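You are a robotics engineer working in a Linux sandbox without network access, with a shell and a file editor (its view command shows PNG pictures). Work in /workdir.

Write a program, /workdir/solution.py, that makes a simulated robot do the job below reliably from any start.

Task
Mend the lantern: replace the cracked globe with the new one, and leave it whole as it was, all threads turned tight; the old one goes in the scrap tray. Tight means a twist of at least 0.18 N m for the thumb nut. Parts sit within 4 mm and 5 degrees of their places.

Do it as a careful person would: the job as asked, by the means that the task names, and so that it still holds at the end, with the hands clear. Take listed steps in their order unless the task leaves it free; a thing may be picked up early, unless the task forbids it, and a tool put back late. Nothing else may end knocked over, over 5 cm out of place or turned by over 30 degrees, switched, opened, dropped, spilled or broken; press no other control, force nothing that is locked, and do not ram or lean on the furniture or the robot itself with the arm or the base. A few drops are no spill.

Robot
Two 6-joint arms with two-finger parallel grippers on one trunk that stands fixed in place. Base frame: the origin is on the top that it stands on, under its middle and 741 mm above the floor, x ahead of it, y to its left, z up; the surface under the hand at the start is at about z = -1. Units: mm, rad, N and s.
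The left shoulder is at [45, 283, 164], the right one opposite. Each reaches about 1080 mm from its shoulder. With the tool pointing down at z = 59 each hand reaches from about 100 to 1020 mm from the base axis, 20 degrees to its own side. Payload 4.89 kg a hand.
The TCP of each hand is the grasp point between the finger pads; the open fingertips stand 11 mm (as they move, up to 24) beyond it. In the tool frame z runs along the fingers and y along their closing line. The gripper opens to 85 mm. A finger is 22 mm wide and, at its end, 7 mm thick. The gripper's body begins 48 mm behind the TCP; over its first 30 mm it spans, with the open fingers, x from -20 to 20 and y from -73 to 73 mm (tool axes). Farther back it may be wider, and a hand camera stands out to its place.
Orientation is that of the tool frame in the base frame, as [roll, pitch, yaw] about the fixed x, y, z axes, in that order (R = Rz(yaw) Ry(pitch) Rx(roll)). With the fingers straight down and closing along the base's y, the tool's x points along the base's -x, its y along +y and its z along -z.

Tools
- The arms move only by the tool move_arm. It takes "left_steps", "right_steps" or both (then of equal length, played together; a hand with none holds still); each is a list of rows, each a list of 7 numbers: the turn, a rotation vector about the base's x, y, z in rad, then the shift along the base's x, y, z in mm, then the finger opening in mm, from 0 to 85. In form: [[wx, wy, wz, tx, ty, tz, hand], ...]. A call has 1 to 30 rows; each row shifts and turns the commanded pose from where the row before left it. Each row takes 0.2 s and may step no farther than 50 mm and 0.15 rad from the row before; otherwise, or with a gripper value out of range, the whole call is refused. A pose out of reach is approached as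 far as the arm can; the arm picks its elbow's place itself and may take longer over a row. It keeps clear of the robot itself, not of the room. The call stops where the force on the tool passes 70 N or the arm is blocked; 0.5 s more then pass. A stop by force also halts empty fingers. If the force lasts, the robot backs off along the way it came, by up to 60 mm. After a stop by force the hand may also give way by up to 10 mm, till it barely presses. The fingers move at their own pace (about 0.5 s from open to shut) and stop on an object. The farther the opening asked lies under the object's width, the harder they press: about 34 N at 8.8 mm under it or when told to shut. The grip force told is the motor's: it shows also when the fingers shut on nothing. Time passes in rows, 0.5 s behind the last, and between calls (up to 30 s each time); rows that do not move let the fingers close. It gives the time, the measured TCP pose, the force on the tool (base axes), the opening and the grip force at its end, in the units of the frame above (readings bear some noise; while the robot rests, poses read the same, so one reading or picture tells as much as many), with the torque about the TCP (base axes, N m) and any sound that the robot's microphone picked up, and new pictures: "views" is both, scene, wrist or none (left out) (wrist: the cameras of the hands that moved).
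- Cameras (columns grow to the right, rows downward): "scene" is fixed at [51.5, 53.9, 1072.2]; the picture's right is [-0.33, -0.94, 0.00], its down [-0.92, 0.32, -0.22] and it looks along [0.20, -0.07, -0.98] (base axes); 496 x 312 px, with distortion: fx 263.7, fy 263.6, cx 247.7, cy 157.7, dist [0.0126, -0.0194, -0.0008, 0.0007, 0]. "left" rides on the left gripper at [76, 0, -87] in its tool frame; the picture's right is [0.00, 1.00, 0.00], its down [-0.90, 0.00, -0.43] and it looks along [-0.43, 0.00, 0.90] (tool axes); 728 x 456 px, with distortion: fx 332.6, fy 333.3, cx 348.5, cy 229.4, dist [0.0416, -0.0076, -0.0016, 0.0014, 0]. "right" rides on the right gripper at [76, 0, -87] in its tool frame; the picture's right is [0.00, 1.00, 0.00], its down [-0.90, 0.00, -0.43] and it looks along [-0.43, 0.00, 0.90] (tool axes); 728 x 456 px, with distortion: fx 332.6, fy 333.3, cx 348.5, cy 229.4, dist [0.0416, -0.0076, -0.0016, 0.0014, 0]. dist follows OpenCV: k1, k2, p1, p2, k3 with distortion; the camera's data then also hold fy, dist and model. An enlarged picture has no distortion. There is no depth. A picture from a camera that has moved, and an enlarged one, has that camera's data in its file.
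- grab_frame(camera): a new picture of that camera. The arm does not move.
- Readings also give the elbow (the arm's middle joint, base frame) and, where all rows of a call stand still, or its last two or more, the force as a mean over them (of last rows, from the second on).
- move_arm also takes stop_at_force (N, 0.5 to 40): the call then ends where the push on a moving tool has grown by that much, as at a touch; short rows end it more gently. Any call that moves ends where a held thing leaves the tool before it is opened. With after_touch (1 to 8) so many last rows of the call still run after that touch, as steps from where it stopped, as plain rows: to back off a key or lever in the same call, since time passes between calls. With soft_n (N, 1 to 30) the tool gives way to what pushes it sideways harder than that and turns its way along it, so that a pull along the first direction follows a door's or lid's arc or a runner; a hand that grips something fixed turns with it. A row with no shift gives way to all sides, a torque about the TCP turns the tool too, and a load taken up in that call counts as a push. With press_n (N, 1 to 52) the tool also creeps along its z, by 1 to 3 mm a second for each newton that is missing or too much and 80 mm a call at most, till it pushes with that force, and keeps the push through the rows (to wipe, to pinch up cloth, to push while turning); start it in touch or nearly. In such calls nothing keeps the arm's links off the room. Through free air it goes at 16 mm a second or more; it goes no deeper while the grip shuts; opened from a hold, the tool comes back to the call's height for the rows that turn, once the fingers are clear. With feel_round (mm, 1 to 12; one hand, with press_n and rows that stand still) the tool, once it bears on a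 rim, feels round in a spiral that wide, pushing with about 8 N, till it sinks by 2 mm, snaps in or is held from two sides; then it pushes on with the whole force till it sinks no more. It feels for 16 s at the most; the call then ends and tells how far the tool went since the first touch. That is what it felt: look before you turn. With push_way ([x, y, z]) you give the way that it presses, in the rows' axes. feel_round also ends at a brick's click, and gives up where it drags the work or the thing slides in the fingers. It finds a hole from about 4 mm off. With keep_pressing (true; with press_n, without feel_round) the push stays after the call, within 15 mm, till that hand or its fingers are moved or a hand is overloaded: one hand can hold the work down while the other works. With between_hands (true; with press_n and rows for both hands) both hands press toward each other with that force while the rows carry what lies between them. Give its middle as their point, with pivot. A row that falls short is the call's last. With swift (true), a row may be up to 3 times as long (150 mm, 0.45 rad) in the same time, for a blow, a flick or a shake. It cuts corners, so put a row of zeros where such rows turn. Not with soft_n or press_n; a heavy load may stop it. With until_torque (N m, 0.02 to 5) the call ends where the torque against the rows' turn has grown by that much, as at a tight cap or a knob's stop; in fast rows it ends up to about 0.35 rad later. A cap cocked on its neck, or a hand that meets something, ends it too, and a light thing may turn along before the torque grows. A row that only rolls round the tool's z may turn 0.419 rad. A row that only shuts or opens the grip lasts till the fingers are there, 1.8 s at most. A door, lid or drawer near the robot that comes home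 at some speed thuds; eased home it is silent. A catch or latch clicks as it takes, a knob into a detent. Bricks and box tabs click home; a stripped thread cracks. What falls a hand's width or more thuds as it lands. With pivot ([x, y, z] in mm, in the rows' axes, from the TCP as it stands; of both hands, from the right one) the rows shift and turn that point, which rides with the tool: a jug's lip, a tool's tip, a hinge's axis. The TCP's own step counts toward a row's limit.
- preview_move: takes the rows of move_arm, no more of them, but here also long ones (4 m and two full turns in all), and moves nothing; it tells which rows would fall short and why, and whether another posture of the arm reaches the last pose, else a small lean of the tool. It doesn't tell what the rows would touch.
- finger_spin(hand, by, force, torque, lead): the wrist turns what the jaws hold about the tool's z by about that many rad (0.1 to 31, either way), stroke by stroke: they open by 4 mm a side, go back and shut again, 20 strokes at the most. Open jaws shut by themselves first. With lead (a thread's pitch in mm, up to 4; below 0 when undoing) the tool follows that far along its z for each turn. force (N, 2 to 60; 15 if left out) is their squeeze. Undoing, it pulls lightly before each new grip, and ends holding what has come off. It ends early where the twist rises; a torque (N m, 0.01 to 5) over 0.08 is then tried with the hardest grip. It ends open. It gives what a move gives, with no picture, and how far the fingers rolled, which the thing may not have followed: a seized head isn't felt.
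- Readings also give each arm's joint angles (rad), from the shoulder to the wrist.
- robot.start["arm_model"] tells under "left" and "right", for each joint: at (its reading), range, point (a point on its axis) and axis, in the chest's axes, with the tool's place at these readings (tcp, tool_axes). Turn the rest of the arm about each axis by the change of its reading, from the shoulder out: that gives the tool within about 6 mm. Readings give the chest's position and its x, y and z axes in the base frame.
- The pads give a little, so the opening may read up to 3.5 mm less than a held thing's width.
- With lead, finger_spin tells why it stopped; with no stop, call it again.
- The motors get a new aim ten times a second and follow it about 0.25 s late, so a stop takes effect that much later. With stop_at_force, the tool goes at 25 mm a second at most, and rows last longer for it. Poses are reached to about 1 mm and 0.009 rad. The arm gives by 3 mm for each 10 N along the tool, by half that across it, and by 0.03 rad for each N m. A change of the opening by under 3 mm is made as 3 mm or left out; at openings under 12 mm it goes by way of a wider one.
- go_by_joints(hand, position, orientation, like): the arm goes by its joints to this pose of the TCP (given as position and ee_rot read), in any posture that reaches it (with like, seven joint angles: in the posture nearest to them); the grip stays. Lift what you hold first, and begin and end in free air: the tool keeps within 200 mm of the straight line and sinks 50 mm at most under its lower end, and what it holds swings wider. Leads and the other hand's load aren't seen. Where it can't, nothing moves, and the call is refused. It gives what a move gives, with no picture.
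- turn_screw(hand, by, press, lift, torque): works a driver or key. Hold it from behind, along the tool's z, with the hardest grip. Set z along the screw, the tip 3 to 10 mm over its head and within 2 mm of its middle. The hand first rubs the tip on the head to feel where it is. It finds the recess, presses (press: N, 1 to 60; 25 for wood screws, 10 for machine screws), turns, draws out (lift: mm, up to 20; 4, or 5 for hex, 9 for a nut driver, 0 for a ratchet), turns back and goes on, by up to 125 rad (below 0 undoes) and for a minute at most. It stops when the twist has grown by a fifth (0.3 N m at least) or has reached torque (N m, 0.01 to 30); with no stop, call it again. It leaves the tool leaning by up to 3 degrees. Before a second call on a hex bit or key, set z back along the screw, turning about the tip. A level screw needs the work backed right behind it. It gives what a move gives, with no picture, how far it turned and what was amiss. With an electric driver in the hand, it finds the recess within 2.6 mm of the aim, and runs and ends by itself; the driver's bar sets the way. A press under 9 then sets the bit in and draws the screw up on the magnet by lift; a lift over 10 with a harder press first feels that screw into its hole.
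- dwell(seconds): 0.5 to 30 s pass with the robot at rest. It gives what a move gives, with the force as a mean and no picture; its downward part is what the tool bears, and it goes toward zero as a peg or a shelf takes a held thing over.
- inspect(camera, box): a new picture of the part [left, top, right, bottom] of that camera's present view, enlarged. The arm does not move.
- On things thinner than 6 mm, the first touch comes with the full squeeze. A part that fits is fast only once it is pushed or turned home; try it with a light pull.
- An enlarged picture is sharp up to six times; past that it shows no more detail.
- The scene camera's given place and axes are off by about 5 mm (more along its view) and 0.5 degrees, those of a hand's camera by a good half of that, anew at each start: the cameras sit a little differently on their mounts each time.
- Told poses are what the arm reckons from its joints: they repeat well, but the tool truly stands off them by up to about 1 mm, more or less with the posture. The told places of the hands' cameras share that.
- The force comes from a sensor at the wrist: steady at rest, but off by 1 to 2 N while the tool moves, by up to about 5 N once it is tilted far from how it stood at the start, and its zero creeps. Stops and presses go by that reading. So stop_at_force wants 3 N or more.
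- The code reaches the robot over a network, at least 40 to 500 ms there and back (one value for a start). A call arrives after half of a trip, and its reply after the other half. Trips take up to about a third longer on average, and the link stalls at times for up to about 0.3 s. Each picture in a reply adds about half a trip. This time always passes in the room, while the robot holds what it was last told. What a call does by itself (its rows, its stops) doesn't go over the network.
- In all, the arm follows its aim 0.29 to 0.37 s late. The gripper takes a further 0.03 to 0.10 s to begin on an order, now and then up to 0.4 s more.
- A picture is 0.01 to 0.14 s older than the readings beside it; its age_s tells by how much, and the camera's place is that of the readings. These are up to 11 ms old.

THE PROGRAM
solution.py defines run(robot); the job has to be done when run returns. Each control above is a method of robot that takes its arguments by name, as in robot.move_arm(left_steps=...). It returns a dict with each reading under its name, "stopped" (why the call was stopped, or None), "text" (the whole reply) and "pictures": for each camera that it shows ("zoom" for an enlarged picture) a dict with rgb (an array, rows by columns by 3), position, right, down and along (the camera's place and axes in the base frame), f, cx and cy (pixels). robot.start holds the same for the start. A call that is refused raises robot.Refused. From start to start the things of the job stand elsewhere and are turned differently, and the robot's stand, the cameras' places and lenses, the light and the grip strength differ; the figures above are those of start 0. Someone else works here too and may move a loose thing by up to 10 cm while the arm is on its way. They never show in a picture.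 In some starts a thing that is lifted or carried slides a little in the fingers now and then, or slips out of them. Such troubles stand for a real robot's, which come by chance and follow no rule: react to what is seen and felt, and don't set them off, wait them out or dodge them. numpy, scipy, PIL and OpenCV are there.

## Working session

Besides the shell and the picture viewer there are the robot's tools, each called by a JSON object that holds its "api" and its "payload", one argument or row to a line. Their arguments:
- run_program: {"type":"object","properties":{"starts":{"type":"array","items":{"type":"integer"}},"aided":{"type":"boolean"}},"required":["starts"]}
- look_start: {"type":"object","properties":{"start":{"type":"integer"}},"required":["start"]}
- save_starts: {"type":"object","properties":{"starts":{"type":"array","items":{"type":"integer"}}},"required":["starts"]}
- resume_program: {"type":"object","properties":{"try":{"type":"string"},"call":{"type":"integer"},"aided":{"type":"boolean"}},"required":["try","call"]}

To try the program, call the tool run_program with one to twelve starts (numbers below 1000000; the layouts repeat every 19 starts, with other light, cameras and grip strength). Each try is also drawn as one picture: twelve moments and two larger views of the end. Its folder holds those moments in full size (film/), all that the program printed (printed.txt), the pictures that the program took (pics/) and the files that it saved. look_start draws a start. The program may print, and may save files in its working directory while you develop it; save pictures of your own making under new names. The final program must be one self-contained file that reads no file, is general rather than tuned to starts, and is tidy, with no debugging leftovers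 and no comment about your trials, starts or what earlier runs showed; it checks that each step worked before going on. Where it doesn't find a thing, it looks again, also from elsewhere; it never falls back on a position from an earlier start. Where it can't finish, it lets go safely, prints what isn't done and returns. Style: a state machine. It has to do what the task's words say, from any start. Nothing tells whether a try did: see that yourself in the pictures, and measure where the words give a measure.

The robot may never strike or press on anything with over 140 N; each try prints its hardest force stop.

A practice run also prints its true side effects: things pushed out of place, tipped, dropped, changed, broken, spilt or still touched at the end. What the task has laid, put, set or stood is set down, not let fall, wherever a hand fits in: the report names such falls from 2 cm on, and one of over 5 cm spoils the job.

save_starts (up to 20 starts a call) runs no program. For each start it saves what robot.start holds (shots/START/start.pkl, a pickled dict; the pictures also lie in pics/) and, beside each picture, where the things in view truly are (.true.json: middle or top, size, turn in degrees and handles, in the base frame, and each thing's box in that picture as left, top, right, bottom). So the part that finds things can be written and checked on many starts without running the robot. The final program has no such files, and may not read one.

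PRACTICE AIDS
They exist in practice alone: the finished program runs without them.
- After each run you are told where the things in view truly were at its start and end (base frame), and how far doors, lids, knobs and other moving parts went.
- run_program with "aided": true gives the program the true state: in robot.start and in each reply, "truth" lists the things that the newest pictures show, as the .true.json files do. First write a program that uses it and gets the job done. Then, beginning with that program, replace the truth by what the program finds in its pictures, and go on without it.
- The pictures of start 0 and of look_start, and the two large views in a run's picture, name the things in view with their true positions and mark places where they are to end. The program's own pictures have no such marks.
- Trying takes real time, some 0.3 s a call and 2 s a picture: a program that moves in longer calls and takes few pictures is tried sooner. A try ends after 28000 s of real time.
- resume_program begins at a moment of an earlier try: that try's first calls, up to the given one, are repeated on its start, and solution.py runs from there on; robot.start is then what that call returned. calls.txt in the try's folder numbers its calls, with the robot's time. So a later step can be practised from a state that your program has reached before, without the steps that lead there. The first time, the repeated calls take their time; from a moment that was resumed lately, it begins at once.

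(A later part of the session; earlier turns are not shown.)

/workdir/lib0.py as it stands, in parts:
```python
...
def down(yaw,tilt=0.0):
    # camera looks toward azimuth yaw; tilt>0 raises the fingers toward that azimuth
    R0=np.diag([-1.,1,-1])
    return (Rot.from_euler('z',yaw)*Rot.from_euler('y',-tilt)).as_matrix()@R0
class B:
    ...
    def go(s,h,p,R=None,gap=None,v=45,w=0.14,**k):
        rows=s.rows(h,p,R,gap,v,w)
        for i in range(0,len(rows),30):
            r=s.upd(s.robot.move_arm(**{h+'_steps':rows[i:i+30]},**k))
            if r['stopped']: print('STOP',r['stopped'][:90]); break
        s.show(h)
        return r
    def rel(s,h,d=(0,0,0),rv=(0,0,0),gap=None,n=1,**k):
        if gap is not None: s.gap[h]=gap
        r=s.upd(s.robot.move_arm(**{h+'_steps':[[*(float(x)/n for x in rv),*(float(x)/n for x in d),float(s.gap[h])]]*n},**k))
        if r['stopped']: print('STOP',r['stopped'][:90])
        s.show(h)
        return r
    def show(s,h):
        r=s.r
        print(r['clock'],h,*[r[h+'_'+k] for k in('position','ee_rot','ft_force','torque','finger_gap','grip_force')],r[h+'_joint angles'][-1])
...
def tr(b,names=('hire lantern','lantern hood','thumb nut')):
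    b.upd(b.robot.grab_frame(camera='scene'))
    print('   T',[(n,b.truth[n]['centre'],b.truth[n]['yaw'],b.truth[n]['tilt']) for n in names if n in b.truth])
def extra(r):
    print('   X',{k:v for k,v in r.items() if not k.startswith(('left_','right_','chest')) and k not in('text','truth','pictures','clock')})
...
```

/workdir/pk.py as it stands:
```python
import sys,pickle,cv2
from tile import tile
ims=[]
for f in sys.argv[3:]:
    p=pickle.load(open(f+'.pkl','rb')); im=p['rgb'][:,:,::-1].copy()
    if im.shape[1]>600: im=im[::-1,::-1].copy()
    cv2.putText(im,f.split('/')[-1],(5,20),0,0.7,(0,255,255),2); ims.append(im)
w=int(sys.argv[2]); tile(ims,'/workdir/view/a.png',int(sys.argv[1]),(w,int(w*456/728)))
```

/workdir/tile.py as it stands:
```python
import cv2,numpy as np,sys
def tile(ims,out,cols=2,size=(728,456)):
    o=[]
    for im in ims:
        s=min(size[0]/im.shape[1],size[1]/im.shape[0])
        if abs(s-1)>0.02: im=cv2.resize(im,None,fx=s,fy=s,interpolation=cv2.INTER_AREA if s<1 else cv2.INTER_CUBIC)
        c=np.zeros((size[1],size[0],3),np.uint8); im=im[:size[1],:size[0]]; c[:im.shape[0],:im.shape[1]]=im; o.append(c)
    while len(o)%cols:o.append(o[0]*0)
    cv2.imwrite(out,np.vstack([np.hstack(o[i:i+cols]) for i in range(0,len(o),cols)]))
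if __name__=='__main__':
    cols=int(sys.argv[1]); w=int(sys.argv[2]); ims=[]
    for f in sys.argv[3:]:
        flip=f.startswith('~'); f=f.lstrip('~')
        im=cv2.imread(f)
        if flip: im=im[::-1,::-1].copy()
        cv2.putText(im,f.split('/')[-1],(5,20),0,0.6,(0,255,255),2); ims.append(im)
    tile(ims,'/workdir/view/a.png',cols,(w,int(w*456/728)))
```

{"api": "resume_program", "payload": {
  "try": "007_start11",
  "call": 141,
  "aided": true
}}

```text
start 11: the program ran to its end; ended at 299 s after 85 calls; force stops 0; side effects: wl nut is still touched; picture: runs/008_start11/film.png
truly, at the start (base frame, mm): hire lantern middle [269.0, 121.0, 93.0], turned -101.0 degrees; new globe middle [333.0, -30.0, 29.0], turned -52.0 degrees; lantern hood middle [269.0, 121.0, 164.0], turned -101.0 degrees; thumb nut middle [269.0, 121.0, 189.0], turned -101.0 degrees; cracked globe middle [269.0, 121.0, 109.0], turned -101.0 degrees; lantern leaflet middle [598.0, 89.0, 125.0], turned -68.0 degrees
truly, at the end (base frame, mm): hire lantern middle [269.0, 121.0, 93.0], turned -89.0 degrees; new globe middle [269.0, 120.0, 109.0], turned -53.0 degrees; lantern hood middle [269.0, 121.0, 164.0], turned -89.0 degrees; thumb nut middle [269.0, 122.0, 202.0], turned -99.0 degrees; cracked globe middle [293.0, 291.0, 33.0], turned -89.0 degrees; scrap tray middle [293.0, 292.0, 7.0], turned -89.0 degrees; lantern leaflet middle [598.0, 89.0, 125.0], turned -68.0 degrees
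0.723
272.1 right [199.7, -60.4, 19.9] [-3.14, -0.005, -1.566] [0.1, 0.2, 1.6] [-0.04, 0.01, 0.01] 44.8 0.1 -0.728
273.8 right [199.7, -60.4, 20.1] [-3.14, -0.005, -1.566] [0.2, 0.4, 1.4] [-0.03, 0.01, 0.01] 27.6 39.5 -0.728
275.6 right [199.9, -59.9, 242.1] [3.14, 0.004, -1.574] [0.1, -0.1, 0.3] [0.0, 0.01, 0.0] 27.6 40.0 -0.724
277.5 right [269.1, 121.4, 241.0] [-3.138, 0.0, -1.574] [0.0, -0.4, 0.5] [0.03, -0.02, 0.02] 27.6 39.9 -0.597
278.9 right [271.9, 121.5, 227.8] [3.138, -0.002, -1.564] [0.0, -0.2, 0.7] [0.02, -0.01, 0.01] 27.6 39.6 -0.613
nut dx 3
STOP stopped in row 8 (right hand): the force on the tool changed by as much as was asked; the 
281.1 right [271.7, 121.6, 222.9] [3.138, -0.002, -1.564] [-0.1, 0.1, 2.1] [-0.02, -0.01, 0.02] 27.6 39.5 -0.613
   T [('thumb nut', [271.0, 122.0, 203.0], -98.0, 0), ('hire lantern', [269.0, 121.0, 93.0], -89.0, 0)]
283.6 right [271.7, 121.7, 226.8] [3.14, -0.002, -1.564] [-0.2, 0.2, 0.8] [-0.04, -0.02, 0.01] 27.6 39.5 -0.613
284.5 right [271.6, 120.4, 226.7] [3.14, 0.0, -1.573] [0.0, 0.1, 1.0] [-0.01, 0.01, 0.02] 27.6 39.8 -0.604
nut dx 2
STOP stopped in row 10 (right hand): the force on the tool changed by as much as was asked; the
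287.1 right [270.3, 120.4, 221.9] [3.138, -0.002, -1.573] [-0.3, 0.6, 2.3] [-0.11, 0.03, 0.01] 27.6 39.3 -0.602
   T [('thumb nut', [270.0, 121.0, 202.0], -99.0, 0), ('hire lantern', [269.0, 121.0, 93.0], -89.0, 0)]
289.5 right [271.3, 120.2, 226.4] [3.14, -0.002, -1.573] [0.0, 0.6, 0.5] [-0.1, 0.0, 0.0] 27.6 39.8 -0.604
290.4 right [270.4, 121.4, 227.2] [3.14, -0.002, -1.573] [-0.1, -0.2, 0.5] [0.03, -0.01, 0.01] 27.6 39.7 -0.602
nut dx 1.2
STOP stopped in row 9 (right hand): the force on the tool changed by as much as was asked; the 
292.8 right [270.2, 121.2, 222.0] [3.138, -0.002, -1.573] [-0.4, 0.5, 1.0] [-0.1, -0.04, 0.01] 27.6 39.2 -0.602
   T [('thumb nut', [270.0, 122.0, 202.0], -99.0, 0), ('hire lantern', [269.0, 121.0, 93.0], -89.0, 0)]
295.2 right [270.1, 121.1, 226.8] [3.14, -0.002, -1.573] [-0.3, 0.7, 0.7] [-0.1, -0.04, 0.01] 27.6 40.2 -0.602
296.2 right [269.0, 121.3, 227.4] [-3.134, 0.006, -1.566] [-0.3, 0.4, 1.1] [-0.07, -0.03, 0.01] 27.6 39.4 -0.606
nut dx 0
STOP stopped in row 8 (right hand): the force on the tool changed by as much as was asked; the 
298.3 right [269.1, 121.1, 221.5] [-3.138, 0.003, -1.568] [0.0, 0.5, 1.5] [-0.13, 0.0, 0.0] 27.6 39.5 -0.606
   T [('thumb nut', [269.0, 122.0, 202.0], -99.0, 0), ('hire lantern', [269.0, 121.0, 93.0], -89.0, 0)]
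```

```bash
cd /workdir; d=$(ls -d runs/* | tail -1); echo $d; grep -A3 -E "^(globe|hood) dx" $d/printed.txt | cut -c1-150; cd $d; python3 ../../pk.py 3 560 ng0 ng ng_grip ng_over ng_on hood_table
```

```text
runs/008_start11
globe dx 4
STOP stopped in row 10 (right hand): the force on the tool changed by as much as was asked; the
198.1 right [272.6, 121.5, 158.3] [3.137, -0.002, -1.571] [-1.5, 0.6, 0.5] [-0.04, 0.05, 0.01] 56.4 39.5 -0.609
   T [('new globe', [272.0, 121.0, 116.0], -52.0, 1), ('hire lantern', [269.0, 121.0, 93.0], -89.0, 0)]
--
globe dx 3
STOP stopped in row 12 (right hand): the force on the tool changed by as much as was asked; the
203.8 right [271.8, 121.1, 152.3] [3.131, 0.0, -1.571] [-0.7, 1.0, 1.8] [-0.1, 0.0, 0.02] 56.4 39.2 -0.609
   T [('new globe', [271.0, 120.0, 110.0], -52.0, 1), ('hire lantern', [269.0, 121.0, 93.0], -89.0, 0)]
--
globe dx 2
STOP stopped in row 12 (right hand): the force on the tool changed by as much as was asked; the
209.5 right [270.6, 121.6, 152.0] [-3.142, 0.0, -1.57] [-0.4, 0.3, 2.4] [0.02, -0.13, 0.03] 56.4 39.4 -0.604
   T [('new globe', [270.0, 121.0, 110.0], -52.0, 0), ('hire lantern', [269.0, 121.0, 93.0], -89.0, 0)]
--
globe dx 0
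STOP stopped in row 12 (right hand): the force on the tool changed by as much as was asked; the
215.3 right [269.3, 120.5, 151.6] [-3.14, 0.007, -1.58] [0.1, 0.7, 1.5] [-0.12, -0.09, 0.03] 56.4 39.7 -0.595
   T [('new globe', [269.0, 120.0, 110.0], -53.0, 0), ('hire lantern', [269.0, 121.0, 93.0], -89.0, 0)]
--
hood dx 5
STOP stopped in row 6 (right hand): the force on the tool changed by as much as was asked; the 
233.4 right [274.5, 121.1, 234.9] [-3.14, 0.0, -1.574] [-0.6, 0.4, 2.1] [-0.05, -0.08, 0.02] 42.0 39.6 -0.607
   T [('lantern hood', [274.0, 120.0, 212.0], -89.0, 0), ('hire lantern', [269.0, 121.0, 93.0], -89.0, 0)]
--
hood dx 3
STOP stopped in row 7 (right hand): the force on the tool changed by as much as was asked; the 
238.8 right [271.9, 121.4, 232.8] [-3.141, 0.0, -1.574] [-2.0, 0.4, 0.9] [0.04, 0.0, 0.02] 42.0 39.7 -0.602
   T [('lantern hood', [272.0, 121.0, 210.0], -89.0, 0), ('hire lantern', [269.0, 121.0, 93.0], -89.0, 0)]
--
hood dx 2
STOP stopped in row 8 (right hand): the force on the tool changed by as much as was asked; the 
244.4 right [270.5, 121.4, 230.6] [3.14, 0.0, -1.573] [-3.4, 0.9, -1.0] [-0.05, 0.0, 0.0] 42.0 39.6 -0.602
   T [('lantern hood', [270.0, 121.0, 208.0], -89.0, 0), ('hire lantern', [269.0, 121.0, 93.0], -89.0, 0)]
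--
hood dx 1
STOP stopped in row 29 (right hand): the force on the tool changed by as much as was asked; the
254.5 right [270.0, 120.9, 187.1] [3.135, 0.002, -1.565] [-0.7, 1.1, 2.0] [-0.13, -0.1, 0.01] 42.0 39.1 -0.613
   T [('lantern hood', [270.0, 120.0, 164.0], -88.0, 0), ('hire lantern', [269.0, 121.0, 93.0], -89.0, 0)]
--
hood dx 0
STOP stopped in row 29 (right hand): the force on the tool changed by as much as was asked; the
264.5 right [269.0, 121.3, 187.0] [-3.141, -0.008, -1.575] [0.1, -0.2, 1.6] [0.03, 0.0, 0.01] 42.0 39.9 -0.597
   T [('lantern hood', [269.0, 120.0, 164.0], -89.0, 0), ('hire lantern', [269.0, 121.0, 93.0], -89.0, 0)]
```

View /workdir/view/a.png

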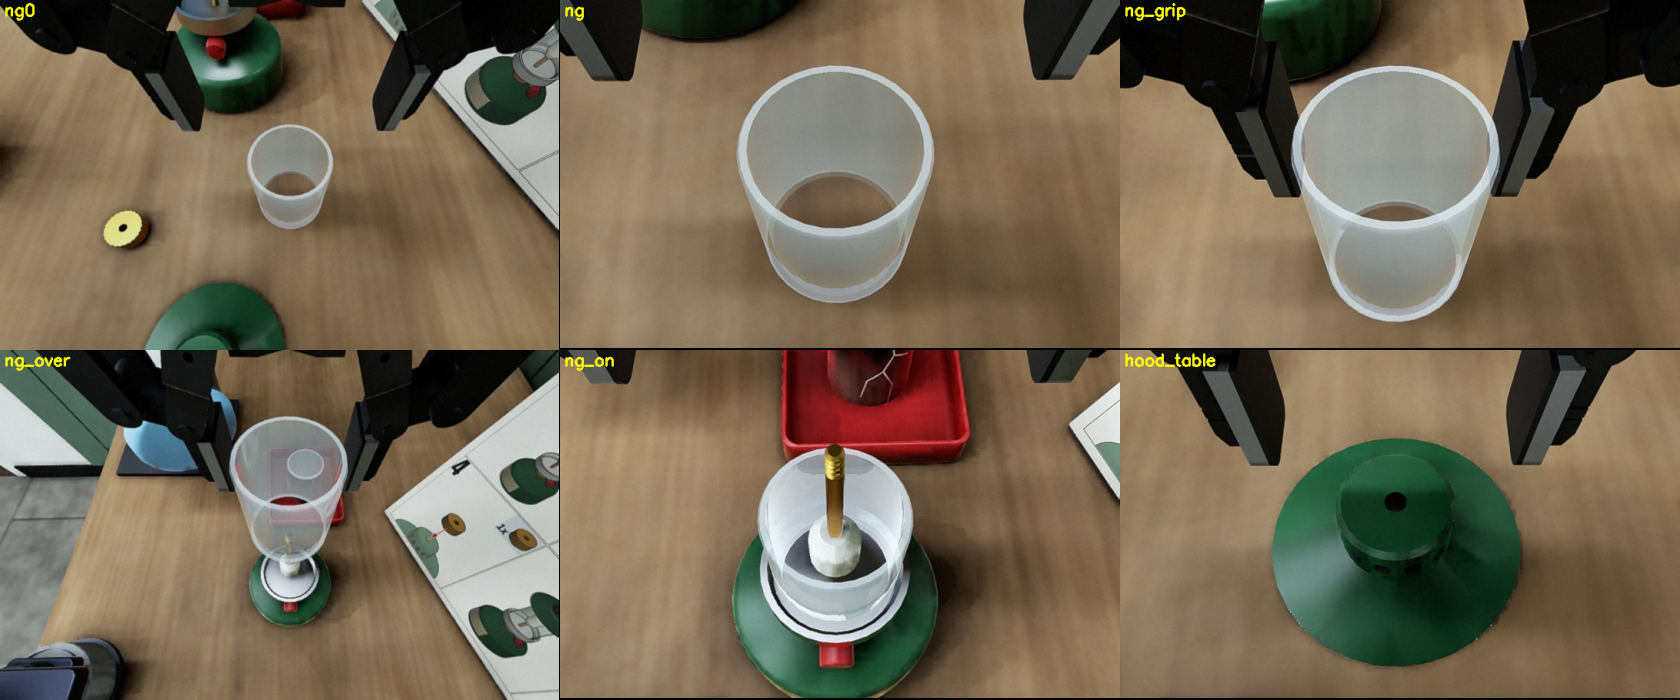

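```bash
cd /workdir; tail -2 runs/008_start11/calls.txt; cat lib0.py - > solution.py <<'EOF'
def run(robot):
    b=B(robot); h='right'; b.gap[h]=0
    L=np.array([269.2,120.5,-8.]); z0=-8
    P=lambda z,xy=L:np.array([xy[0],xy[1],z0+z])
    R=down(np.pi/2)
    for mode in('soft','feel','plain'):
      for d in([0,0],[1,0],[0,1],[-1.5,0],[0,-1.5],[2,2]):
        b.rel(h,(0,0,232+z0-b.r['right_position'][2]),n=6)
        b.go(h,P(232)+[*d,0],R,v=5)
        print('nut',mode,d); b.show(h)
        if mode=='soft': r=b.rel(h,n=12,press_n=8,soft_n=1)
        elif mode=='feel': r=b.rel(h,n=10,press_n=8,feel_round=4)
        else: r=b.rel(h,n=12,press_n=8)
        extra(r); tr(b,['thumb nut','hire lantern'])
EOF
```

```text
225 298.3 s move_arm
226 298.4 s grab_frame
```

{"api": "resume_program", "payload": {
  "try": "008_start11",
  "call": 225,
  "aided": true
}}

```text
start 11: the program ran to its end; ended at 471 s after 72 calls; force stops 0; side effects: wl nut is still touched; picture: runs/009_start11/film.png
truly, at the start (base frame, mm): hire lantern middle [269.0, 121.0, 93.0], turned -101.0 degrees; new globe middle [333.0, -30.0, 29.0], turned -52.0 degrees; lantern hood middle [269.0, 121.0, 164.0], turned -101.0 degrees; thumb nut middle [269.0, 121.0, 189.0], turned -101.0 degrees; cracked globe middle [269.0, 121.0, 109.0], turned -101.0 degrees; lantern leaflet middle [598.0, 89.0, 125.0], turned -68.0 degrees
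truly, at the end (base frame, mm): hire lantern middle [270.0, 121.0, 93.0], turned -89.0 degrees; new globe middle [269.0, 120.0, 109.0], turned -52.0 degrees; lantern hood middle [270.0, 121.0, 164.0], turned -89.0 degrees; thumb nut middle [270.0, 122.0, 202.0], turned -103.0 degrees; cracked globe middle [293.0, 291.0, 33.0], turned -89.0 degrees; scrap tray middle [293.0, 292.0, 7.0], turned -89.0 degrees; lantern leaflet middle [598.0, 89.0, 125.0], turned -68.0 degrees
 -0.611
449.7 right [269.1, 121.4, 224.1] [3.14, 0.0, -1.574] [0.1, 0.1, 0.4] [-0.01, 0.03, 0.0] 27.6 38.5 -0.599
nut plain [0, 1]
449.7 right [269.1, 121.4, 224.1] [3.14, 0.0, -1.574] [0.1, 0.1, 0.4] [-0.01, 0.03, 0.0] 27.6 38.5 -0.599
452.8 right [269.8, 121.0, 212.5] [3.141, -0.002, -1.574] [1.3, -3.4, 6.7] [-0.21, -0.05, 0.01] 27.6 38.7 -0.599
   X {'stopped': None, "right joints allow a turn about the tool's z of": [3.665, -2.443]}
   T [('thumb nut', [270.0, 121.0, 195.0], -103.0, 0), ('hire lantern', [270.0, 121.0, 94.0], -89.0, 0)]
454.9 right [269.5, 121.3, 221.6] [3.14, 0.002, -1.574] [-0.6, 0.4, 0.4] [-0.07, -0.1, 0.01] 27.6 38.9 -0.6
455.9 right [267.2, 120.5, 223.6] [3.14, 0.0, -1.574] [0.4, 0.4, 0.2] [-0.07, 0.06, 0.01] 27.6 38.5 -0.597
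nut plain [-1.5, 0]
455.9 right [267.2, 120.5, 223.6] [3.14, 0.0, -1.574] [0.4, 0.4, 0.2] [-0.07, 0.06, 0.01] 27.6 38.5 -0.597
459.0 right [267.3, 120.6, 220.7] [3.141, 0.002, -1.574] [-0.7, -0.4, 6.5] [-0.15, 0.0, 0.01] 27.6 38.2 -0.597
   X {'stopped': None, "right joints allow a turn about the tool's z of": [3.665, -2.443]}
   T [('thumb nut', [267.0, 121.0, 203.0], -103.0, 0), ('hire lantern', [270.0, 121.0, 93.0], -89.0, 0)]
461.0 right [267.5, 120.6, 221.3] [3.14, 0.0, -1.574] [0.2, 0.5, 1.4] [-0.07, 0.02, 0.01] 27.6 38.3 -0.597
462.0 right [269.4, 119.2, 224.4] [-3.135, 0.0, -1.566] [-0.4, 0.4, 0.2] [-0.07, -0.06, 0.01] 27.6 38.5 -0.607
nut plain [0, -1.5]
462.0 right [269.4, 119.2, 224.4] [-3.135, 0.0, -1.566] [-0.4, 0.4, 0.2] [-0.07, -0.06, 0.01] 27.6 38.5 -0.607
465.1 right [269.8, 119.7, 212.7] [-3.136, 0.002, -1.565] [1.5, 3.7, 3.8] [-0.09, 0.14, 0.0] 27.6 38.1 -0.609
   X {'stopped': None, "right joints allow a turn about the tool's z of": [3.665, -2.443]}
   T [('thumb nut', [270.0, 120.0, 195.0], -102.0, 0), ('hire lantern', [270.0, 120.0, 94.0], -89.0, 0)]
467.2 right [269.6, 119.3, 222.7] [-3.135, 0.0, -1.565] [-0.4, 0.2, 0.1] [-0.03, -0.07, -0.01] 27.6 38.1 -0.607
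468.1 right [270.9, 122.3, 223.3] [3.14, 0.0, -1.574] [-0.3, 0.1, 0.3] [-0.02, -0.04, 0.01] 27.6 37.8 -0.6
nut plain [2, 2]
468.1 right [270.9, 122.3, 223.3] [3.14, 0.0, -1.574] [-0.3, 0.1, 0.3] [-0.02, -0.04, 0.01] 27.6 37.8 -0.6
471.3 right [270.6, 121.6, 219.1] [3.14, -0.003, -1.574] [-1.6, -4.3, 6.3] [-0.15, -0.02, 0.02] 27.6 38.1 -0.6
   X {'stopped': None, "right joints allow a turn about the tool's z of": [3.665, -2.443]}
   T [('thumb nut', [270.0, 122.0, 202.0], -103.0, 0), ('hire lantern', [270.0, 121.0, 93.0], -89.0, 0)]
```

```bash
cd /workdir; d=$(ls -d runs/* | tail -1); echo $d; awk '/^nut/{p=1} p{print} /   T/{p=0}' $d/printed.txt | cut -c1-250
```

```text
runs/009_start11
nut soft [0, 0]
301.2 right [269.0, 121.1, 223.7] [-3.138, -0.005, -1.576] [-0.5, 1.1, 0.9] [-0.15, -0.07, 0.02] 27.6 39.3 -0.595
304.4 right [269.3, 120.6, 214.8] [3.138, -0.003, -1.574] [-1.1, -1.2, 8.6] [-0.17, -0.03, 0.03] 27.6 39.3 -0.599
   X {'stopped': None, "right joints allow a turn about the tool's z of": [3.665, -2.443]}
   T [('thumb nut', [269.0, 121.0, 195.0], -100.0, 0), ('hire lantern', [269.0, 121.0, 93.0], -89.0, 0)]
nut soft [1, 0]
307.4 right [270.0, 120.5, 223.5] [-3.138, -0.003, -1.566] [-0.2, 0.6, 0.2] [-0.1, -0.03, 0.01] 27.6 39.0 -0.606
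310.5 right [269.1, 120.1, 214.9] [-3.14, 0.007, -1.566] [-1.5, 2.1, 7.9] [-0.11, -0.01, 0.04] 27.6 40.0 -0.609
   X {'stopped': None, "right joints allow a turn about the tool's z of": [3.665, -2.443]}
   T [('thumb nut', [269.0, 121.0, 195.0], -99.0, 0), ('hire lantern', [269.0, 121.0, 93.0], -89.0, 0)]
nut soft [0, 1]
313.5 right [269.4, 121.6, 224.1] [3.133, -0.003, -1.565] [-0.1, -0.3, 0.0] [0.03, -0.01, 0.01] 27.6 39.6 -0.607
316.7 right [268.8, 120.8, 215.1] [3.14, -0.017, -1.564] [-0.3, 2.0, 8.1] [-0.03, -0.03, 0.03] 27.6 39.6 -0.606
   X {'stopped': None, "right joints allow a turn about the tool's z of": [3.665, -2.443]}
   T [('thumb nut', [269.0, 121.0, 195.0], -100.0, 0), ('hire lantern', [269.0, 121.0, 93.0], -89.0, 0)]
nut soft [-1.5, 0]
319.7 right [268.1, 120.2, 224.3] [3.142, 0.002, -1.573] [-0.3, 0.5, 0.1] [-0.08, -0.04, 0.0] 27.6 39.1 -0.599
322.8 right [269.0, 120.3, 215.1] [3.14, 0.002, -1.573] [-0.1, -0.4, 6.5] [-0.11, 0.03, 0.05] 27.6 39.1 -0.602
   X {'stopped': None, "right joints allow a turn about the tool's z of": [3.665, -2.443]}
   T [('thumb nut', [269.0, 121.0, 195.0], -101.0, 0), ('hire lantern', [269.0, 121.0, 93.0], -89.0, 0)]
nut soft [0, -1.5]
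325.9 right [269.1, 118.4, 224.5] [3.142, 0.002, -1.573] [-0.1, 0.6, -0.1] [-0.08, 0.0, -0.01] 27.6 39.3 -0.602
329.0 right [269.1, 120.3, 215.3] [3.141, 0.004, -1.564] [-1.1, -0.6, 8.9] [-0.06, -0.02, 0.01] 27.6 39.0 -0.611
   X {'stopped': None, "right joints allow a turn about the tool's z of": [3.665, -2.443]}
   T [('thumb nut', [269.0, 121.0, 195.0], -101.0, 0), ('hire lantern', [269.0, 121.0, 93.0], -89.0, 0)]
nut soft [2, 2]
332.0 right [270.9, 122.6, 223.6] [-3.141, 0.004, -1.573] [-0.1, 0.8, 0.4] [-0.12, -0.03, -0.01] 27.6 39.1 -0.602
335.1 right [271.0, 122.6, 223.4] [-3.141, 0.004, -1.573] [-0.9, -0.4, 7.6] [-0.15, 0.03, 0.01] 27.6 39.0 -0.602
   X {'stopped': None, "right joints allow a turn about the tool's z of": [3.665, -2.443]}
   T [('thumb nut', [271.0, 123.0, 203.0], -101.0, 0), ('hire lantern', [269.0, 121.0, 93.0], -89.0, 0)]
nut feel [0, 0]
338.1 right [268.7, 120.0, 221.1] [-3.142, 0.0, -1.573] [-0.1, 1.3, 0.8] [-0.08, -0.08, 0.02] 27.6 39.1 -0.6
355.9 right [269.1, 120.3, 214.5] [-3.138, -0.002, -1.571] [2.3, -1.5, 10.1] [-0.16, -0.07, 0.04] 27.6 39.3 -0.6
   X {'stopped': None, "right joints allow a turn about the tool's z of": [3.665, -2.443], 'the right tool went since the first touch': [0.0, 0.0, -0.7]}
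   T [('thumb nut', [269.0, 121.0, 195.0], -102.0, 0), ('hire lantern', [269.0, 121.0, 93.0], -90.0, 0)]
nut feel [1, 0]
358.9 right [269.9, 120.8, 224.3] [3.138, -0.002, -1.571] [-0.9, 0.3, 0.6] [-0.04, -0.12, 0.0] 27.6 39.1 -0.604
377.2 right [269.1, 120.3, 214.1] [3.14, -0.003, -1.583] [1.2, -2.0, 10.6] [-0.16, 0.02, 0.05] 27.6 39.2 -0.59
   X {'stopped': None, "right joints allow a turn about the tool's z of": [3.665, -2.443], 'the right tool went since the first touch': [0.1, 0.0, -0.6]}
   T [('thumb nut', [269.0, 121.0, 195.0], -103.0, 0), ('hire lantern', [269.0, 121.0, 93.0], -89.0, 0)]
nut feel [0, 1]
380.3 right [268.5, 122.1, 224.4] [-3.138, -0.003, -1.571] [-0.1, 0.1, 0.1] [-0.02, -0.01, 0.01] 27.6 39.3 -0.597
STOP stopped in row 10 (right hand): it sank and bears again, or is held from two sides; the co
384.2 right [269.1, 120.6, 214.2] [3.14, -0.009, -1.571] [-0.6, 0.3, 2.4] [-0.07, -0.05, 0.03] 27.6 38.8 -0.602
   X {'stopped': 'stopped in row 10 (right hand): it sank and bears again, or is held from two sides; the commanded pose is now the measured one', "right joints allow a turn about the tool's z of": [3.665, -2.443], 'the right tool went since the firs
   T [('thumb nut', [269.0, 121.0, 195.0], -102.0, 0), ('hire lantern', [269.0, 121.0, 93.0], -89.0, 0)]
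nut feel [-1.5, 0]
387.3 right [268.4, 120.8, 223.6] [3.141, 0.002, -1.571] [0.0, 0.3, 0.0] [-0.03, 0.0, 0.01] 27.6 39.1 -0.602
405.6 right [269.6, 120.6, 213.7] [3.141, 0.002, -1.564] [-1.0, -1.1, 8.6] [-0.15, -0.01, 0.05] 27.6 38.9 -0.611
   X {'stopped': None, "right joints allow a turn about the tool's z of": [3.665, -2.443], 'the right tool went since the first touch': [0.4, -0.1, -0.5]}
   T [('thumb nut', [269.0, 121.0, 195.0], -102.0, 0), ('hire lantern', [269.0, 121.0, 93.0], -89.0, 0)]
nut feel [0, -1.5]
408.6 right [268.7, 119.0, 223.8] [-3.141, 0.002, -1.566] [0.0, 0.0, 0.7] [-0.01, 0.02, 0.01] 27.6 39.0 -0.609
427.0 right [269.7, 120.5, 212.8] [-3.142, -0.003, -1.567] [-1.2, -0.6, 8.9] [-0.15, -0.05, 0.04] 27.6 38.2 -0.606
   X {'stopped': None, "right joints allow a turn about the tool's z of": [3.665, -2.443], 'the right tool went since the first touch': [0.1, 0.1, -0.7]}
   T [('thumb nut', [269.0, 121.0, 195.0], -102.0, 0), ('hire lantern', [269.0, 121.0, 93.0], -89.0, 0)]
nut feel [2, 2]
430.0 right [270.9, 122.7, 224.2] [-3.142, -0.003, -1.574] [-0.5, -0.3, 0.5] [0.03, -0.07, 0.02] 27.6 38.5 -0.599
STOP stopped in row 10 (right hand): it sank and bears again, or is held from two sides; the co
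434.3 right [269.9, 121.1, 212.7] [3.138, -0.007, -1.575] [-0.8, 0.3, 2.6] [-0.05, -0.07, 0.02] 27.6 38.4 -0.6
   X {'stopped': 'stopped in row 10 (right hand): it sank and bears again, or is held from two sides; the commanded pose is now the measured one', "right joints allow a turn about the tool's z of": [3.665, -2.443], 'the right tool went since the firs
   T [('thumb nut', [270.0, 121.0, 195.0], -102.0, 0), ('hire lantern', [270.0, 121.0, 93.0], -89.0, 0)]
nut plain [0, 0]
437.4 right [269.9, 121.0, 224.0] [3.14, 0.002, -1.574] [-0.6, 0.5, 0.0] [-0.08, -0.07, 0.01] 27.6 38.2 -0.6
440.5 right [269.8, 120.9, 212.5] [-3.142, 0.004, -1.574] [2.5, 2.0, 8.0] [-0.06, -0.01, 0.04] 27.6 38.1 -0.6
   X {'stopped': None, "right joints allow a turn about the tool's z of": [3.665, -2.443]}
   T [('thumb nut', [270.0, 121.0, 195.0], -102.0, 0), ('hire lantern', [270.0, 121.0, 93.0], -89.0, 0)]
nut plain [1, 0]
443.6 right [270.2, 120.4, 224.1] [3.14, 0.001, -1.566] [-0.7, 0.6, 0.9] [-0.09, -0.09, 0.0] 27.6 38.4 -0.611
446.7 right [270.0, 120.7, 212.8] [3.14, 0.004, -1.566] [-1.3, 2.0, 8.0] [-0.06, -0.01, 0.01] 27.6 38.4 -0.611
   X {'stopped': None, "right joints allow a turn about the tool's z of": [3.665, -2.443]}
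   T [('thumb nut', [270.0, 121.0, 195.0], -102.0, 0), ('hire lantern', [270.0, 121.0, 93.0], -89.0, 0)]
nut plain [0, 1]
449.7 right [269.1, 121.4, 224.1] [3.14, 0.0, -1.574] [0.1, 0.1, 0.4] [-0.01, 0.03, 0.0] 27.6 38.5 -0.599
452.8 right [269.8, 121.0, 212.5] [3.141, -0.002, -1.574] [1.3, -3.4, 6.7] [-0.21, -0.05, 0.01] 27.6 38.7 -0.599
   X {'stopped': None, "right joints allow a turn about the tool's z of": [3.665, -2.443]}
   T [('thumb nut', [270.0, 121.0, 195.0], -103.0, 0), ('hire lantern', [270.0, 121.0, 94.0], -89.0, 0)]
nut plain [-1.5, 0]
455.9 right [267.2, 120.5, 223.6] [3.14, 0.0, -1.574] [0.4, 0.4, 0.2] [-0.07, 0.06, 0.01] 27.6 38.5 -0.597
459.0 right [267.3, 120.6, 220.7] [3.141, 0.002, -1.574] [-0.7, -0.4, 6.5] [-0.15, 0.0, 0.01] 27.6 38.2 -0.597
   X {'stopped': None, "right joints allow a turn about the tool's z of": [3.665, -2.443]}
   T [('thumb nut', [267.0, 121.0, 203.0], -103.0, 0), ('hire lantern', [270.0, 121.0, 93.0], -89.0, 0)]
nut plain [0, -1.5]
462.0 right [269.4, 119.2, 224.4] [-3.135, 0.0, -1.566] [-0.4, 0.4, 0.2] [-0.07, -0.06, 0.01] 27.6 38.5 -0.607
465.1 right [269.8, 119.7, 212.7] [-3.136, 0.002, -1.565] [1.5, 3.7, 3.8] [-0.09, 0.14, 0.0] 27.6 38.1 -0.609
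   X {'stopped': None, "right joints allow a turn about the tool's z of": [3.665, -2.443]}
   T [('thumb nut', [270.0, 120.0, 195.0], -102.0, 0), ('hire lantern', [270.0, 120.0, 94.0], -89.0, 0)]
nut plain [2, 2]
468.1 right [270.9, 122.3, 223.3] [3.14, 0.0, -1.574] [-0.3, 0.1, 0.3] [-0.02, -0.04, 0.01] 27.6 37.8 -0.6
471.3 right [270.6, 121.6, 219.1] [3.14, -0.003, -1.574] [-1.6, -4.3, 6.3] [-0.15, -0.02, 0.02] 27.6 38.1 -0.6
   X {'stopped': None, "right joints allow a turn about the tool's z of": [3.665, -2.443]}
   T [('thumb nut', [270.0, 122.0, 202.0], -103.0, 0), ('hire lantern', [270.0, 121.0, 93.0], -89.0, 0)]
```

```bash
cd /workdir; cat lib0.py - > solution.py <<'EOF'
def run(robot):
    b=B(robot); h='right'; b.gap[h]=0
    L=np.array([269.1,120.5,-8.]); z0=-8
    P=lambda z,xy=L:np.array([xy[0],xy[1],z0+z])
    R=down(np.pi/2+1.9)
    r=b.rel(h,rv=(0,0,-3.1),n=21,press_n=6,until_torque=0.12); tr(b,['thumb nut','hire lantern'])
    tot=3.1
    for k in range(9):
        b.rel(h,gap=42)
        b.rel(h,rv=(0,0,5.0),n=13)
        b.go(h,P(222-tot/6.283),R,v=10)
        b.rel(h,gap=0)
        j=b.r['right_joint angles'][-1]
        r=b.rel(h,rv=(0,0,-5.0),n=20,press_n=8,until_torque=0.12); tr(b,['thumb nut','hire lantern'])
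        tot+=b.r['right_joint angles'][-1]-j
        print('TOT',tot)
        if r['stopped']: extra(r); break
    b.rel(h,n=3,press_n=20)
    for k in range(10):
        b.rel(h,rv=(0,0,-0.06),n=1); tr(b,['thumb nut','hire lantern'])
    b.rel(h,gap=42)
    b.rel(h,(0,0,40))
EOF
```

```text
(no output)
```

{"api": "resume_program", "payload": {
  "try": "009_start11",
  "call": 228,
  "aided": true
}}

```text
start 11: the program ran to its end; ended at 412 s after 67 calls; force stops 0; side effects: none; picture: runs/010_start11/film.png
truly, at the start (base frame, mm): hire lantern middle [269.0, 121.0, 93.0], turned -101.0 degrees; new globe middle [333.0, -30.0, 29.0], turned -52.0 degrees; lantern hood middle [269.0, 121.0, 164.0], turned -101.0 degrees; thumb nut middle [269.0, 121.0, 189.0], turned -101.0 degrees; cracked globe middle [269.0, 121.0, 109.0], turned -101.0 degrees; lantern leaflet middle [598.0, 89.0, 125.0], turned -68.0 degrees
truly, at the end (base frame, mm): hire lantern middle [269.0, 121.0, 93.0], turned -89.0 degrees; new globe middle [269.0, 120.0, 109.0], turned -53.0 degrees; lantern hood middle [269.0, 121.0, 164.0], turned -89.0 degrees; thumb nut middle [269.0, 121.0, 189.0], turned -120.0 degrees; cracked globe middle [293.0, 291.0, 33.0], turned -89.0 degrees; scrap tray middle [293.0, 292.0, 7.0], turned -89.0 degrees; lantern leaflet middle [598.0, 89.0, 125.0], turned -68.0 degrees
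 one'}
398.8 right [269.2, 121.0, 207.9] [-3.14, -0.005, 1.875] [-2.7, -3.6, 19.5] [-0.07, 0.0, 0.0] 27.6 40.2 2.234
399.8 right [269.3, 121.1, 206.7] [-3.142, -0.007, 1.82] [-2.2, -1.8, 17.8] [-0.17, 0.0, 0.21] 27.6 39.8 2.288
   T [('thumb nut', [269.0, 121.0, 189.0], -105.0, 0), ('hire lantern', [269.0, 121.0, 93.0], -89.0, 0)]
400.9 right [269.3, 121.2, 206.4] [3.14, -0.007, 1.763] [-2.0, -2.4, 17.1] [-0.13, -0.01, 0.23] 27.6 39.7 2.346
   T [('thumb nut', [269.0, 121.0, 189.0], -108.0, 0), ('hire lantern', [269.0, 121.0, 93.0], -89.0, 0)]
401.9 right [269.3, 121.2, 206.2] [-3.14, -0.005, 1.703] [-1.7, -2.1, 14.9] [-0.13, 0.02, 0.28] 27.6 39.4 2.405
   T [('thumb nut', [269.0, 121.0, 189.0], -111.0, 0), ('hire lantern', [269.0, 121.0, 93.0], -89.0, 0)]
403.0 right [269.1, 121.6, 205.9] [3.14, -0.007, 1.639] [-2.1, -2.1, 13.5] [-0.03, -0.07, 0.2] 27.6 40.1 2.47
   T [('thumb nut', [269.0, 121.0, 189.0], -112.0, 0), ('hire lantern', [269.0, 121.0, 93.0], -89.0, 0)]
404.1 right [269.1, 121.6, 205.2] [-3.138, -0.007, 1.581] [-1.7, -1.6, 11.8] [-0.03, -0.02, 0.15] 28.0 40.4 2.525
   T [('thumb nut', [269.0, 121.0, 189.0], -112.0, 0), ('hire lantern', [269.0, 121.0, 93.0], -89.0, 0)]
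405.1 right [269.1, 121.8, 204.8] [3.142, -0.007, 1.522] [-1.3, -1.1, 12.5] [-0.14, -0.03, 0.2] 28.0 39.9 2.588
   T [('thumb nut', [269.0, 121.0, 189.0], -114.0, 0), ('hire lantern', [269.0, 121.0, 93.0], -89.0, 0)]
406.6 right [269.2, 121.7, 204.7] [3.142, -0.004, 1.457] [-1.6, -1.7, 13.2] [-0.06, -0.06, 0.17] 27.6 39.5 2.653
   T [('thumb nut', [269.0, 121.0, 189.0], -116.0, 0), ('hire lantern', [269.0, 121.0, 93.0], -89.0, 0)]
407.7 right [269.2, 121.8, 204.7] [3.142, -0.003, 1.4] [-1.2, -1.3, 13.2] [-0.1, 0.05, 0.18] 27.6 40.0 2.71
   T [('thumb nut', [269.0, 121.0, 189.0], -117.0, 0), ('hire lantern', [269.0, 121.0, 93.0], -89.0, 0)]
408.7 right [269.2, 121.3, 204.7] [3.142, -0.003, 1.344] [-1.0, -0.2, 12.7] [-0.06, 0.04, 0.25] 27.6 39.9 2.766
   T [('thumb nut', [269.0, 121.0, 189.0], -117.0, 0), ('hire lantern', [269.0, 121.0, 93.0], -89.0, 0)]
409.8 right [269.2, 121.4, 204.7] [3.142, -0.004, 1.281] [-1.2, -1.4, 13.0] [-0.12, 0.0, 0.26] 27.6 39.6 2.829
   T [('thumb nut', [269.0, 121.0, 189.0], -120.0, 0), ('hire lantern', [269.0, 121.0, 93.0], -89.0, 0)]
411.5 right [269.2, 121.4, 204.7] [3.141, -0.003, 1.279] [-0.4, 0.3, 1.7] [-0.05, -0.05, 0.03] 42.0 0.0 2.831
412.4 right [269.3, 121.4, 239.9] [-3.141, -0.004, 1.27] [-0.8, 0.5, 0.8] [-0.07, -0.11, 0.0] 42.0 0.1 2.84
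```

```bash
cd /workdir; d=$(ls -d runs/* | tail -1); echo $d; head -3 $d/printed.txt; grep -B3 TOT $d/printed.txt | cut -c1-200; tail -24 $d/printed.txt | head -14| cut -c1-300
```

```text
runs/010_start11
309.3 right [269.1, 120.7, 214.4] [3.135, -0.009, 1.615] [0.2, 2.6, 5.9] [-0.11, 0.04, 0.05] 27.6 39.3 2.498
   T [('thumb nut', [269.0, 121.0, 194.0], 83.0, 0), ('hire lantern', [269.0, 121.0, 93.0], -89.0, 0)]
311.0 right [269.1, 120.8, 214.4] [3.136, -0.007, 1.613] [0.4, 0.4, 1.6] [-0.07, 0.06, 0.02] 42.4 0.1 2.498
317.4 right [269.2, 120.6, 213.5] [-3.14, 0.002, 0.329] [-0.2, 1.2, 1.0] [-0.21, -0.13, 0.03] 28.0 39.4 -2.503
322.2 right [269.1, 120.6, 212.6] [3.141, 0.001, 1.616] [-0.3, -0.8, 5.7] [-0.06, 0.04, 0.02] 28.0 39.6 2.496
   T [('thumb nut', [269.0, 121.0, 194.0], 156.0, 0), ('hire lantern', [269.0, 121.0, 93.0], -89.0, 0)]
TOT 8.099
--
329.3 right [270.0, 120.8, 213.2] [-3.136, 0.001, 0.324] [-1.2, 1.8, 1.2] [-0.09, -0.1, -0.01] 28.0 39.6 -2.501
335.6 right [269.3, 121.8, 212.5] [-3.138, -0.003, 1.612] [-3.5, 3.6, 7.2] [0.02, -0.01, 0.03] 28.0 39.6 2.496
   T [('thumb nut', [269.0, 121.0, 193.0], -130.0, 0), ('hire lantern', [269.0, 121.0, 93.0], -89.0, 0)]
TOT 13.096
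--
343.5 right [269.0, 120.7, 212.3] [-3.141, 0.0, 0.33] [-0.5, 1.4, 1.9] [-0.07, -0.03, 0.02] 27.6 39.8 -2.503
348.2 right [269.0, 120.6, 211.3] [-3.142, 0.002, 1.613] [-1.2, -0.1, 5.7] [-0.11, -0.03, 0.03] 27.6 39.6 2.498
   T [('thumb nut', [269.0, 121.0, 192.0], -56.0, 0), ('hire lantern', [269.0, 121.0, 93.0], -89.0, 0)]
TOT 18.097
--
355.3 right [268.9, 120.7, 211.6] [3.141, -0.003, 0.325] [-0.7, 0.3, 1.6] [0.03, -0.05, 0.02] 27.6 39.7 -2.498
360.1 right [269.1, 120.8, 210.9] [-3.138, -0.002, 1.614] [-1.9, 0.0, 8.1] [-0.24, -0.08, 0.05] 27.6 39.7 2.494
   T [('thumb nut', [269.0, 121.0, 191.0], 18.0, 0), ('hire lantern', [269.0, 121.0, 93.0], -89.0, 0)]
TOT 23.089000000000002
--
367.9 right [269.0, 120.8, 211.4] [-3.141, 0.0, 0.333] [-0.3, 0.4, 1.5] [-0.03, -0.05, -0.01] 28.0 40.0 -2.506
372.6 right [269.0, 120.8, 210.7] [3.14, -0.005, 1.62] [-0.3, 2.8, 8.0] [-0.06, 0.01, 0.05] 28.0 39.6 2.491
   T [('thumb nut', [269.0, 121.0, 190.0], 91.0, 0), ('hire lantern', [269.0, 121.0, 93.0], -89.0, 0)]
TOT 28.086000000000002
--
379.7 right [269.2, 120.8, 209.6] [-3.14, 0.002, 0.33] [0.4, -1.4, 1.2] [-0.07, -0.07, -0.01] 27.6 40.0 -2.505
384.5 right [269.1, 121.1, 209.0] [-3.141, 0.002, 1.616] [0.1, -1.7, 5.9] [-0.04, 0.04, 0.03] 27.6 39.9 2.494
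   T [('thumb nut', [269.0, 121.0, 190.0], 165.0, 0), ('hire lantern', [269.0, 121.0, 93.0], -89.0, 0)]
TOT 33.085
--
STOP stopped in row 20 (right hand): the torque grew by the amount asked; the commanded pose is
397.4 right [269.2, 121.0, 208.1] [-3.138, -0.004, 1.866] [-1.4, 0.2, 1.9] [0.05, -0.06, -0.13] 27.6 40.1 2.243
   T [('thumb nut', [269.0, 121.0, 189.0], -104.0, 0), ('hire lantern', [269.0, 121.0, 93.0], -89.0, 0)]
TOT 37.833
   X {'stopped': 'stopped in row 20 (right hand): the torque grew by the amount asked; the commanded pose is now the measured one', "right joints allow a turn about the tool's z of": [0.698, -5.236], 'stopped in row 20 (right hand)': 'the torque grew by the amount asked; the commanded pose is now th
398.8 right [269.2, 121.0, 207.9] [-3.14, -0.005, 1.875] [-2.7, -3.6, 19.5] [-0.07, 0.0, 0.0] 27.6 40.2 2.234
399.8 right [269.3, 121.1, 206.7] [-3.142, -0.007, 1.82] [-2.2, -1.8, 17.8] [-0.17, 0.0, 0.21] 27.6 39.8 2.288
   T [('thumb nut', [269.0, 121.0, 189.0], -105.0, 0), ('hire lantern', [269.0, 121.0, 93.0], -89.0, 0)]
400.9 right [269.3, 121.2, 206.4] [3.14, -0.007, 1.763] [-2.0, -2.4, 17.1] [-0.13, -0.01, 0.23] 27.6 39.7 2.346
   T [('thumb nut', [269.0, 121.0, 189.0], -108.0, 0), ('hire lantern', [269.0, 121.0, 93.0], -89.0, 0)]
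401.9 right [269.3, 121.2, 206.2] [-3.14, -0.005, 1.703] [-1.7, -2.1, 14.9] [-0.13, 0.02, 0.28] 27.6 39.4 2.405
   T [('thumb nut', [269.0, 121.0, 189.0], -111.0, 0), ('hire lantern', [269.0, 121.0, 93.0], -89.0, 0)]
403.0 right [269.1, 121.6, 205.9] [3.14, -0.007, 1.639] [-2.1, -2.1, 13.5] [-0.03, -0.07, 0.2] 27.6 40.1 2.47
   T [('thumb nut', [269.0, 121.0, 189.0], -112.0, 0), ('hire lantern', [269.0, 121.0, 93.0], -89.0, 0)]
404.1 right [269.1, 121.6, 205.2] [-3.138, -0.007, 1.581] [-1.7, -1.6, 11.8] [-0.03, -0.02, 0.15] 28.0 40.4 2.525
   T [('thumb nut', [269.0, 121.0, 189.0], -112.0, 0), ('hire lantern', [269.0, 121.0, 93.0], -89.0, 0)]
405.1 right [269.1, 121.8, 204.8] [3.142, -0.007, 1.522] [-1.3, -1.1, 12.5] [-0.14, -0.03, 0.2] 28.0 39.9 2.588
   T [('thumb nut', [269.0, 121.0, 189.0], -114.0, 0), ('hire lantern', [269.0, 121.0, 93.0], -89.0, 0)]
```

{"api": "save_starts", "payload": {
  "starts": [19,20,21,22,23,24,45,65,85,105,1006,2007,30008,40009,500010,600011]
}}

```text
shots/19: start.pkl, pics/000_scene.true.json, pics/000_right.true.json, pics/000_left.true.json
shots/20: start.pkl, pics/000_scene.true.json, pics/000_right.true.json, pics/000_left.true.json
shots/21: start.pkl, pics/000_scene.true.json, pics/000_right.true.json, pics/000_left.true.json
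shots/22: start.pkl, pics/000_scene.true.json, pics/000_right.true.json, pics/000_left.true.json
shots/23: start.pkl, pics/000_scene.true.json, pics/000_right.true.json, pics/000_left.true.json
shots/24: start.pkl, pics/000_scene.true.json, pics/000_right.true.json, pics/000_left.true.json
shots/45: start.pkl, pics/000_scene.true.json, pics/000_right.true.json, pics/000_left.true.json
shots/65: start.pkl, pics/000_scene.true.json, pics/000_right.true.json, pics/000_left.true.json
shots/85: start.pkl, pics/000_scene.true.json, pics/000_right.true.json, pics/000_left.true.json
shots/105: start.pkl, pics/000_scene.true.json, pics/000_right.true.json, pics/000_left.true.json
shots/1006: start.pkl, pics/000_scene.true.json, pics/000_right.true.json, pics/000_left.true.json
shots/2007: start.pkl, pics/000_scene.true.json, pics/000_right.true.json, pics/000_left.true.json
shots/30008: start.pkl, pics/000_scene.true.json, pics/000_right.true.json, pics/000_left.true.json
shots/40009: start.pkl, pics/000_scene.true.json, pics/000_right.true.json, pics/000_left.true.json
shots/500010: start.pkl, pics/000_scene.true.json, pics/000_right.true.json, pics/000_left.true.json
shots/600011: start.pkl, pics/000_scene.true.json, pics/000_right.true.json, pics/000_left.true.json
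```

```bash
cd /workdir; python3 -c "
import json,pickle,numpy as np,cv2,os
from tile import tile
ims=[]
for i in sorted(map(int,os.listdir('shots'))):
    s=pickle.load(open(f'shots/{i}/start.pkl','rb'))
    t={x['name']:x for x in json.load(open(f'shots/{i}/pics/000_scene.true.json'))['things']}
    p=s['pictures']['scene']
    if i>18: print(i,i%19,p['position'],p['f'],s['pictures']['left']['f'],s['pictures']['left']['cx'],[(t[n]['centre'],t[n]['yaw']) for n in('hire lantern','new globe') if n in t])
    X,Y=np.meshgrid(np.arange(1100,-400,-5.),np.arange(1200,-1200,-5.),indexing='ij')
    d=np.dstack([X,Y,0*X])-p['position']; z=d@p['along']
    im=cv2.remap(p['rgb'][:,:,::-1].copy(),np.float32(p['cx']+p['f']*(d@p['right'])/z),np.float32(p['cy']+p['f']*(d@p['down'])/z),1); im[z<0]=0
    for y in(-600,0,600): cv2.line(im,((1200-y)//5,0),((1200-y)//5,300),(0,0,255),1)
    for x in(0,500): cv2.line(im,(0,(1100-x)//5),(480,(1100-x)//5),(0,0,255),1)
    cv2.putText(im,str(i),(5,25),0,0.9,(0,255,255),2)
    if i<20: ims.append(im)
tile(ims,'view/a.png',4,(400,250))
"
```

```text
19 0 [  39.2  301.5 1005.1] 351.1 332.6 348.5 [([175.0, 16.0, 94.0], -162.0), ([149.0, -140.0, 30.0], -3.0)]
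20 1 [-109.4  411.5  929.5] 363.0 332.6 348.5 [([394.0, -97.0, 99.0], -143.0), ([169.0, -38.0, 35.0], -151.0)]
21 2 [-316.  -292.1  835.2] 323.2 332.6 348.5 [([195.0, 64.0, 93.0], -129.0), ([96.0, -190.0, 29.0], -146.0)]
22 3 [  29.4   65.6 1097.7] 254.3 332.6 348.5 [([165.0, -57.0, 94.0], -112.0), ([360.0, -10.0, 30.0], 65.0)]
23 4 [  -27.8 -1039.3  1016.8] 416.3 332.6 348.5 [([274.0, -41.0, 94.0], -142.0), ([220.0, -255.0, 30.0], 0.0)]
24 5 [ -475.9 -1223.2  1123. ] 416.3 332.6 348.5 [([236.0, -282.0, 31.0], 155.0)]
45 7 [  87.6 -827.4  442.8] 386.0 332.6 348.5 [([203.0, 98.0, 98.0], -119.0), ([205.0, -189.0, 34.0], 165.0)]
65 8 [ -97.5  128.5 1124.5] 300.7 332.6 348.5 [([287.0, -173.0, 100.0], 176.0), ([55.0, -138.0, 36.0], -141.0)]
85 9 [-138.1 -305.   907.4] 359.7 332.6 348.5 [([186.0, -14.0, 94.0], -118.0), ([391.0, 66.0, 30.0], 93.0)]
105 10 [ -46.8    5.4 1021.5] 321.4 332.6 348.5 [([368.0, -61.0, 99.0], -103.0), ([221.0, -178.0, 35.0], -173.0)]
1006 18 [-98.  -21.6 841.8] 265.5 332.6 348.5 [([248.0, -97.0, 94.0], -162.0), ([282.0, -364.0, 30.0], 34.0)]
2007 12 [-92.3  -6.3 844. ] 221.4 332.6 348.5 [([330.0, -117.0, 98.0], -106.0), ([348.0, -302.0, 34.0], 84.0)]
30008 7 [ -22.2 -148.7 1052.2] 257.5 332.6 348.5 [([203.0, 98.0, 98.0], -119.0), ([205.0, -189.0, 34.0], 165.0)]
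40009 14 [-10.8 -43.6 997.7] 304.9 332.6 348.5 [([245.0, -16.0, 95.0], -136.0), ([193.0, -225.0, 31.0], -95.0)]
500010 6 [-222.    38.3 1431.9] 400.5 332.6 348.5 [([153.0, -80.0, 100.0], -82.0), ([320.0, -59.0, 36.0], 54.0)]
600011 10 [ 91.4 611.3 743.7] 411.7 332.6 348.5 [([368.0, -61.0, 92.0], -103.0), ([221.0, -178.0, 28.0], -173.0)]
```

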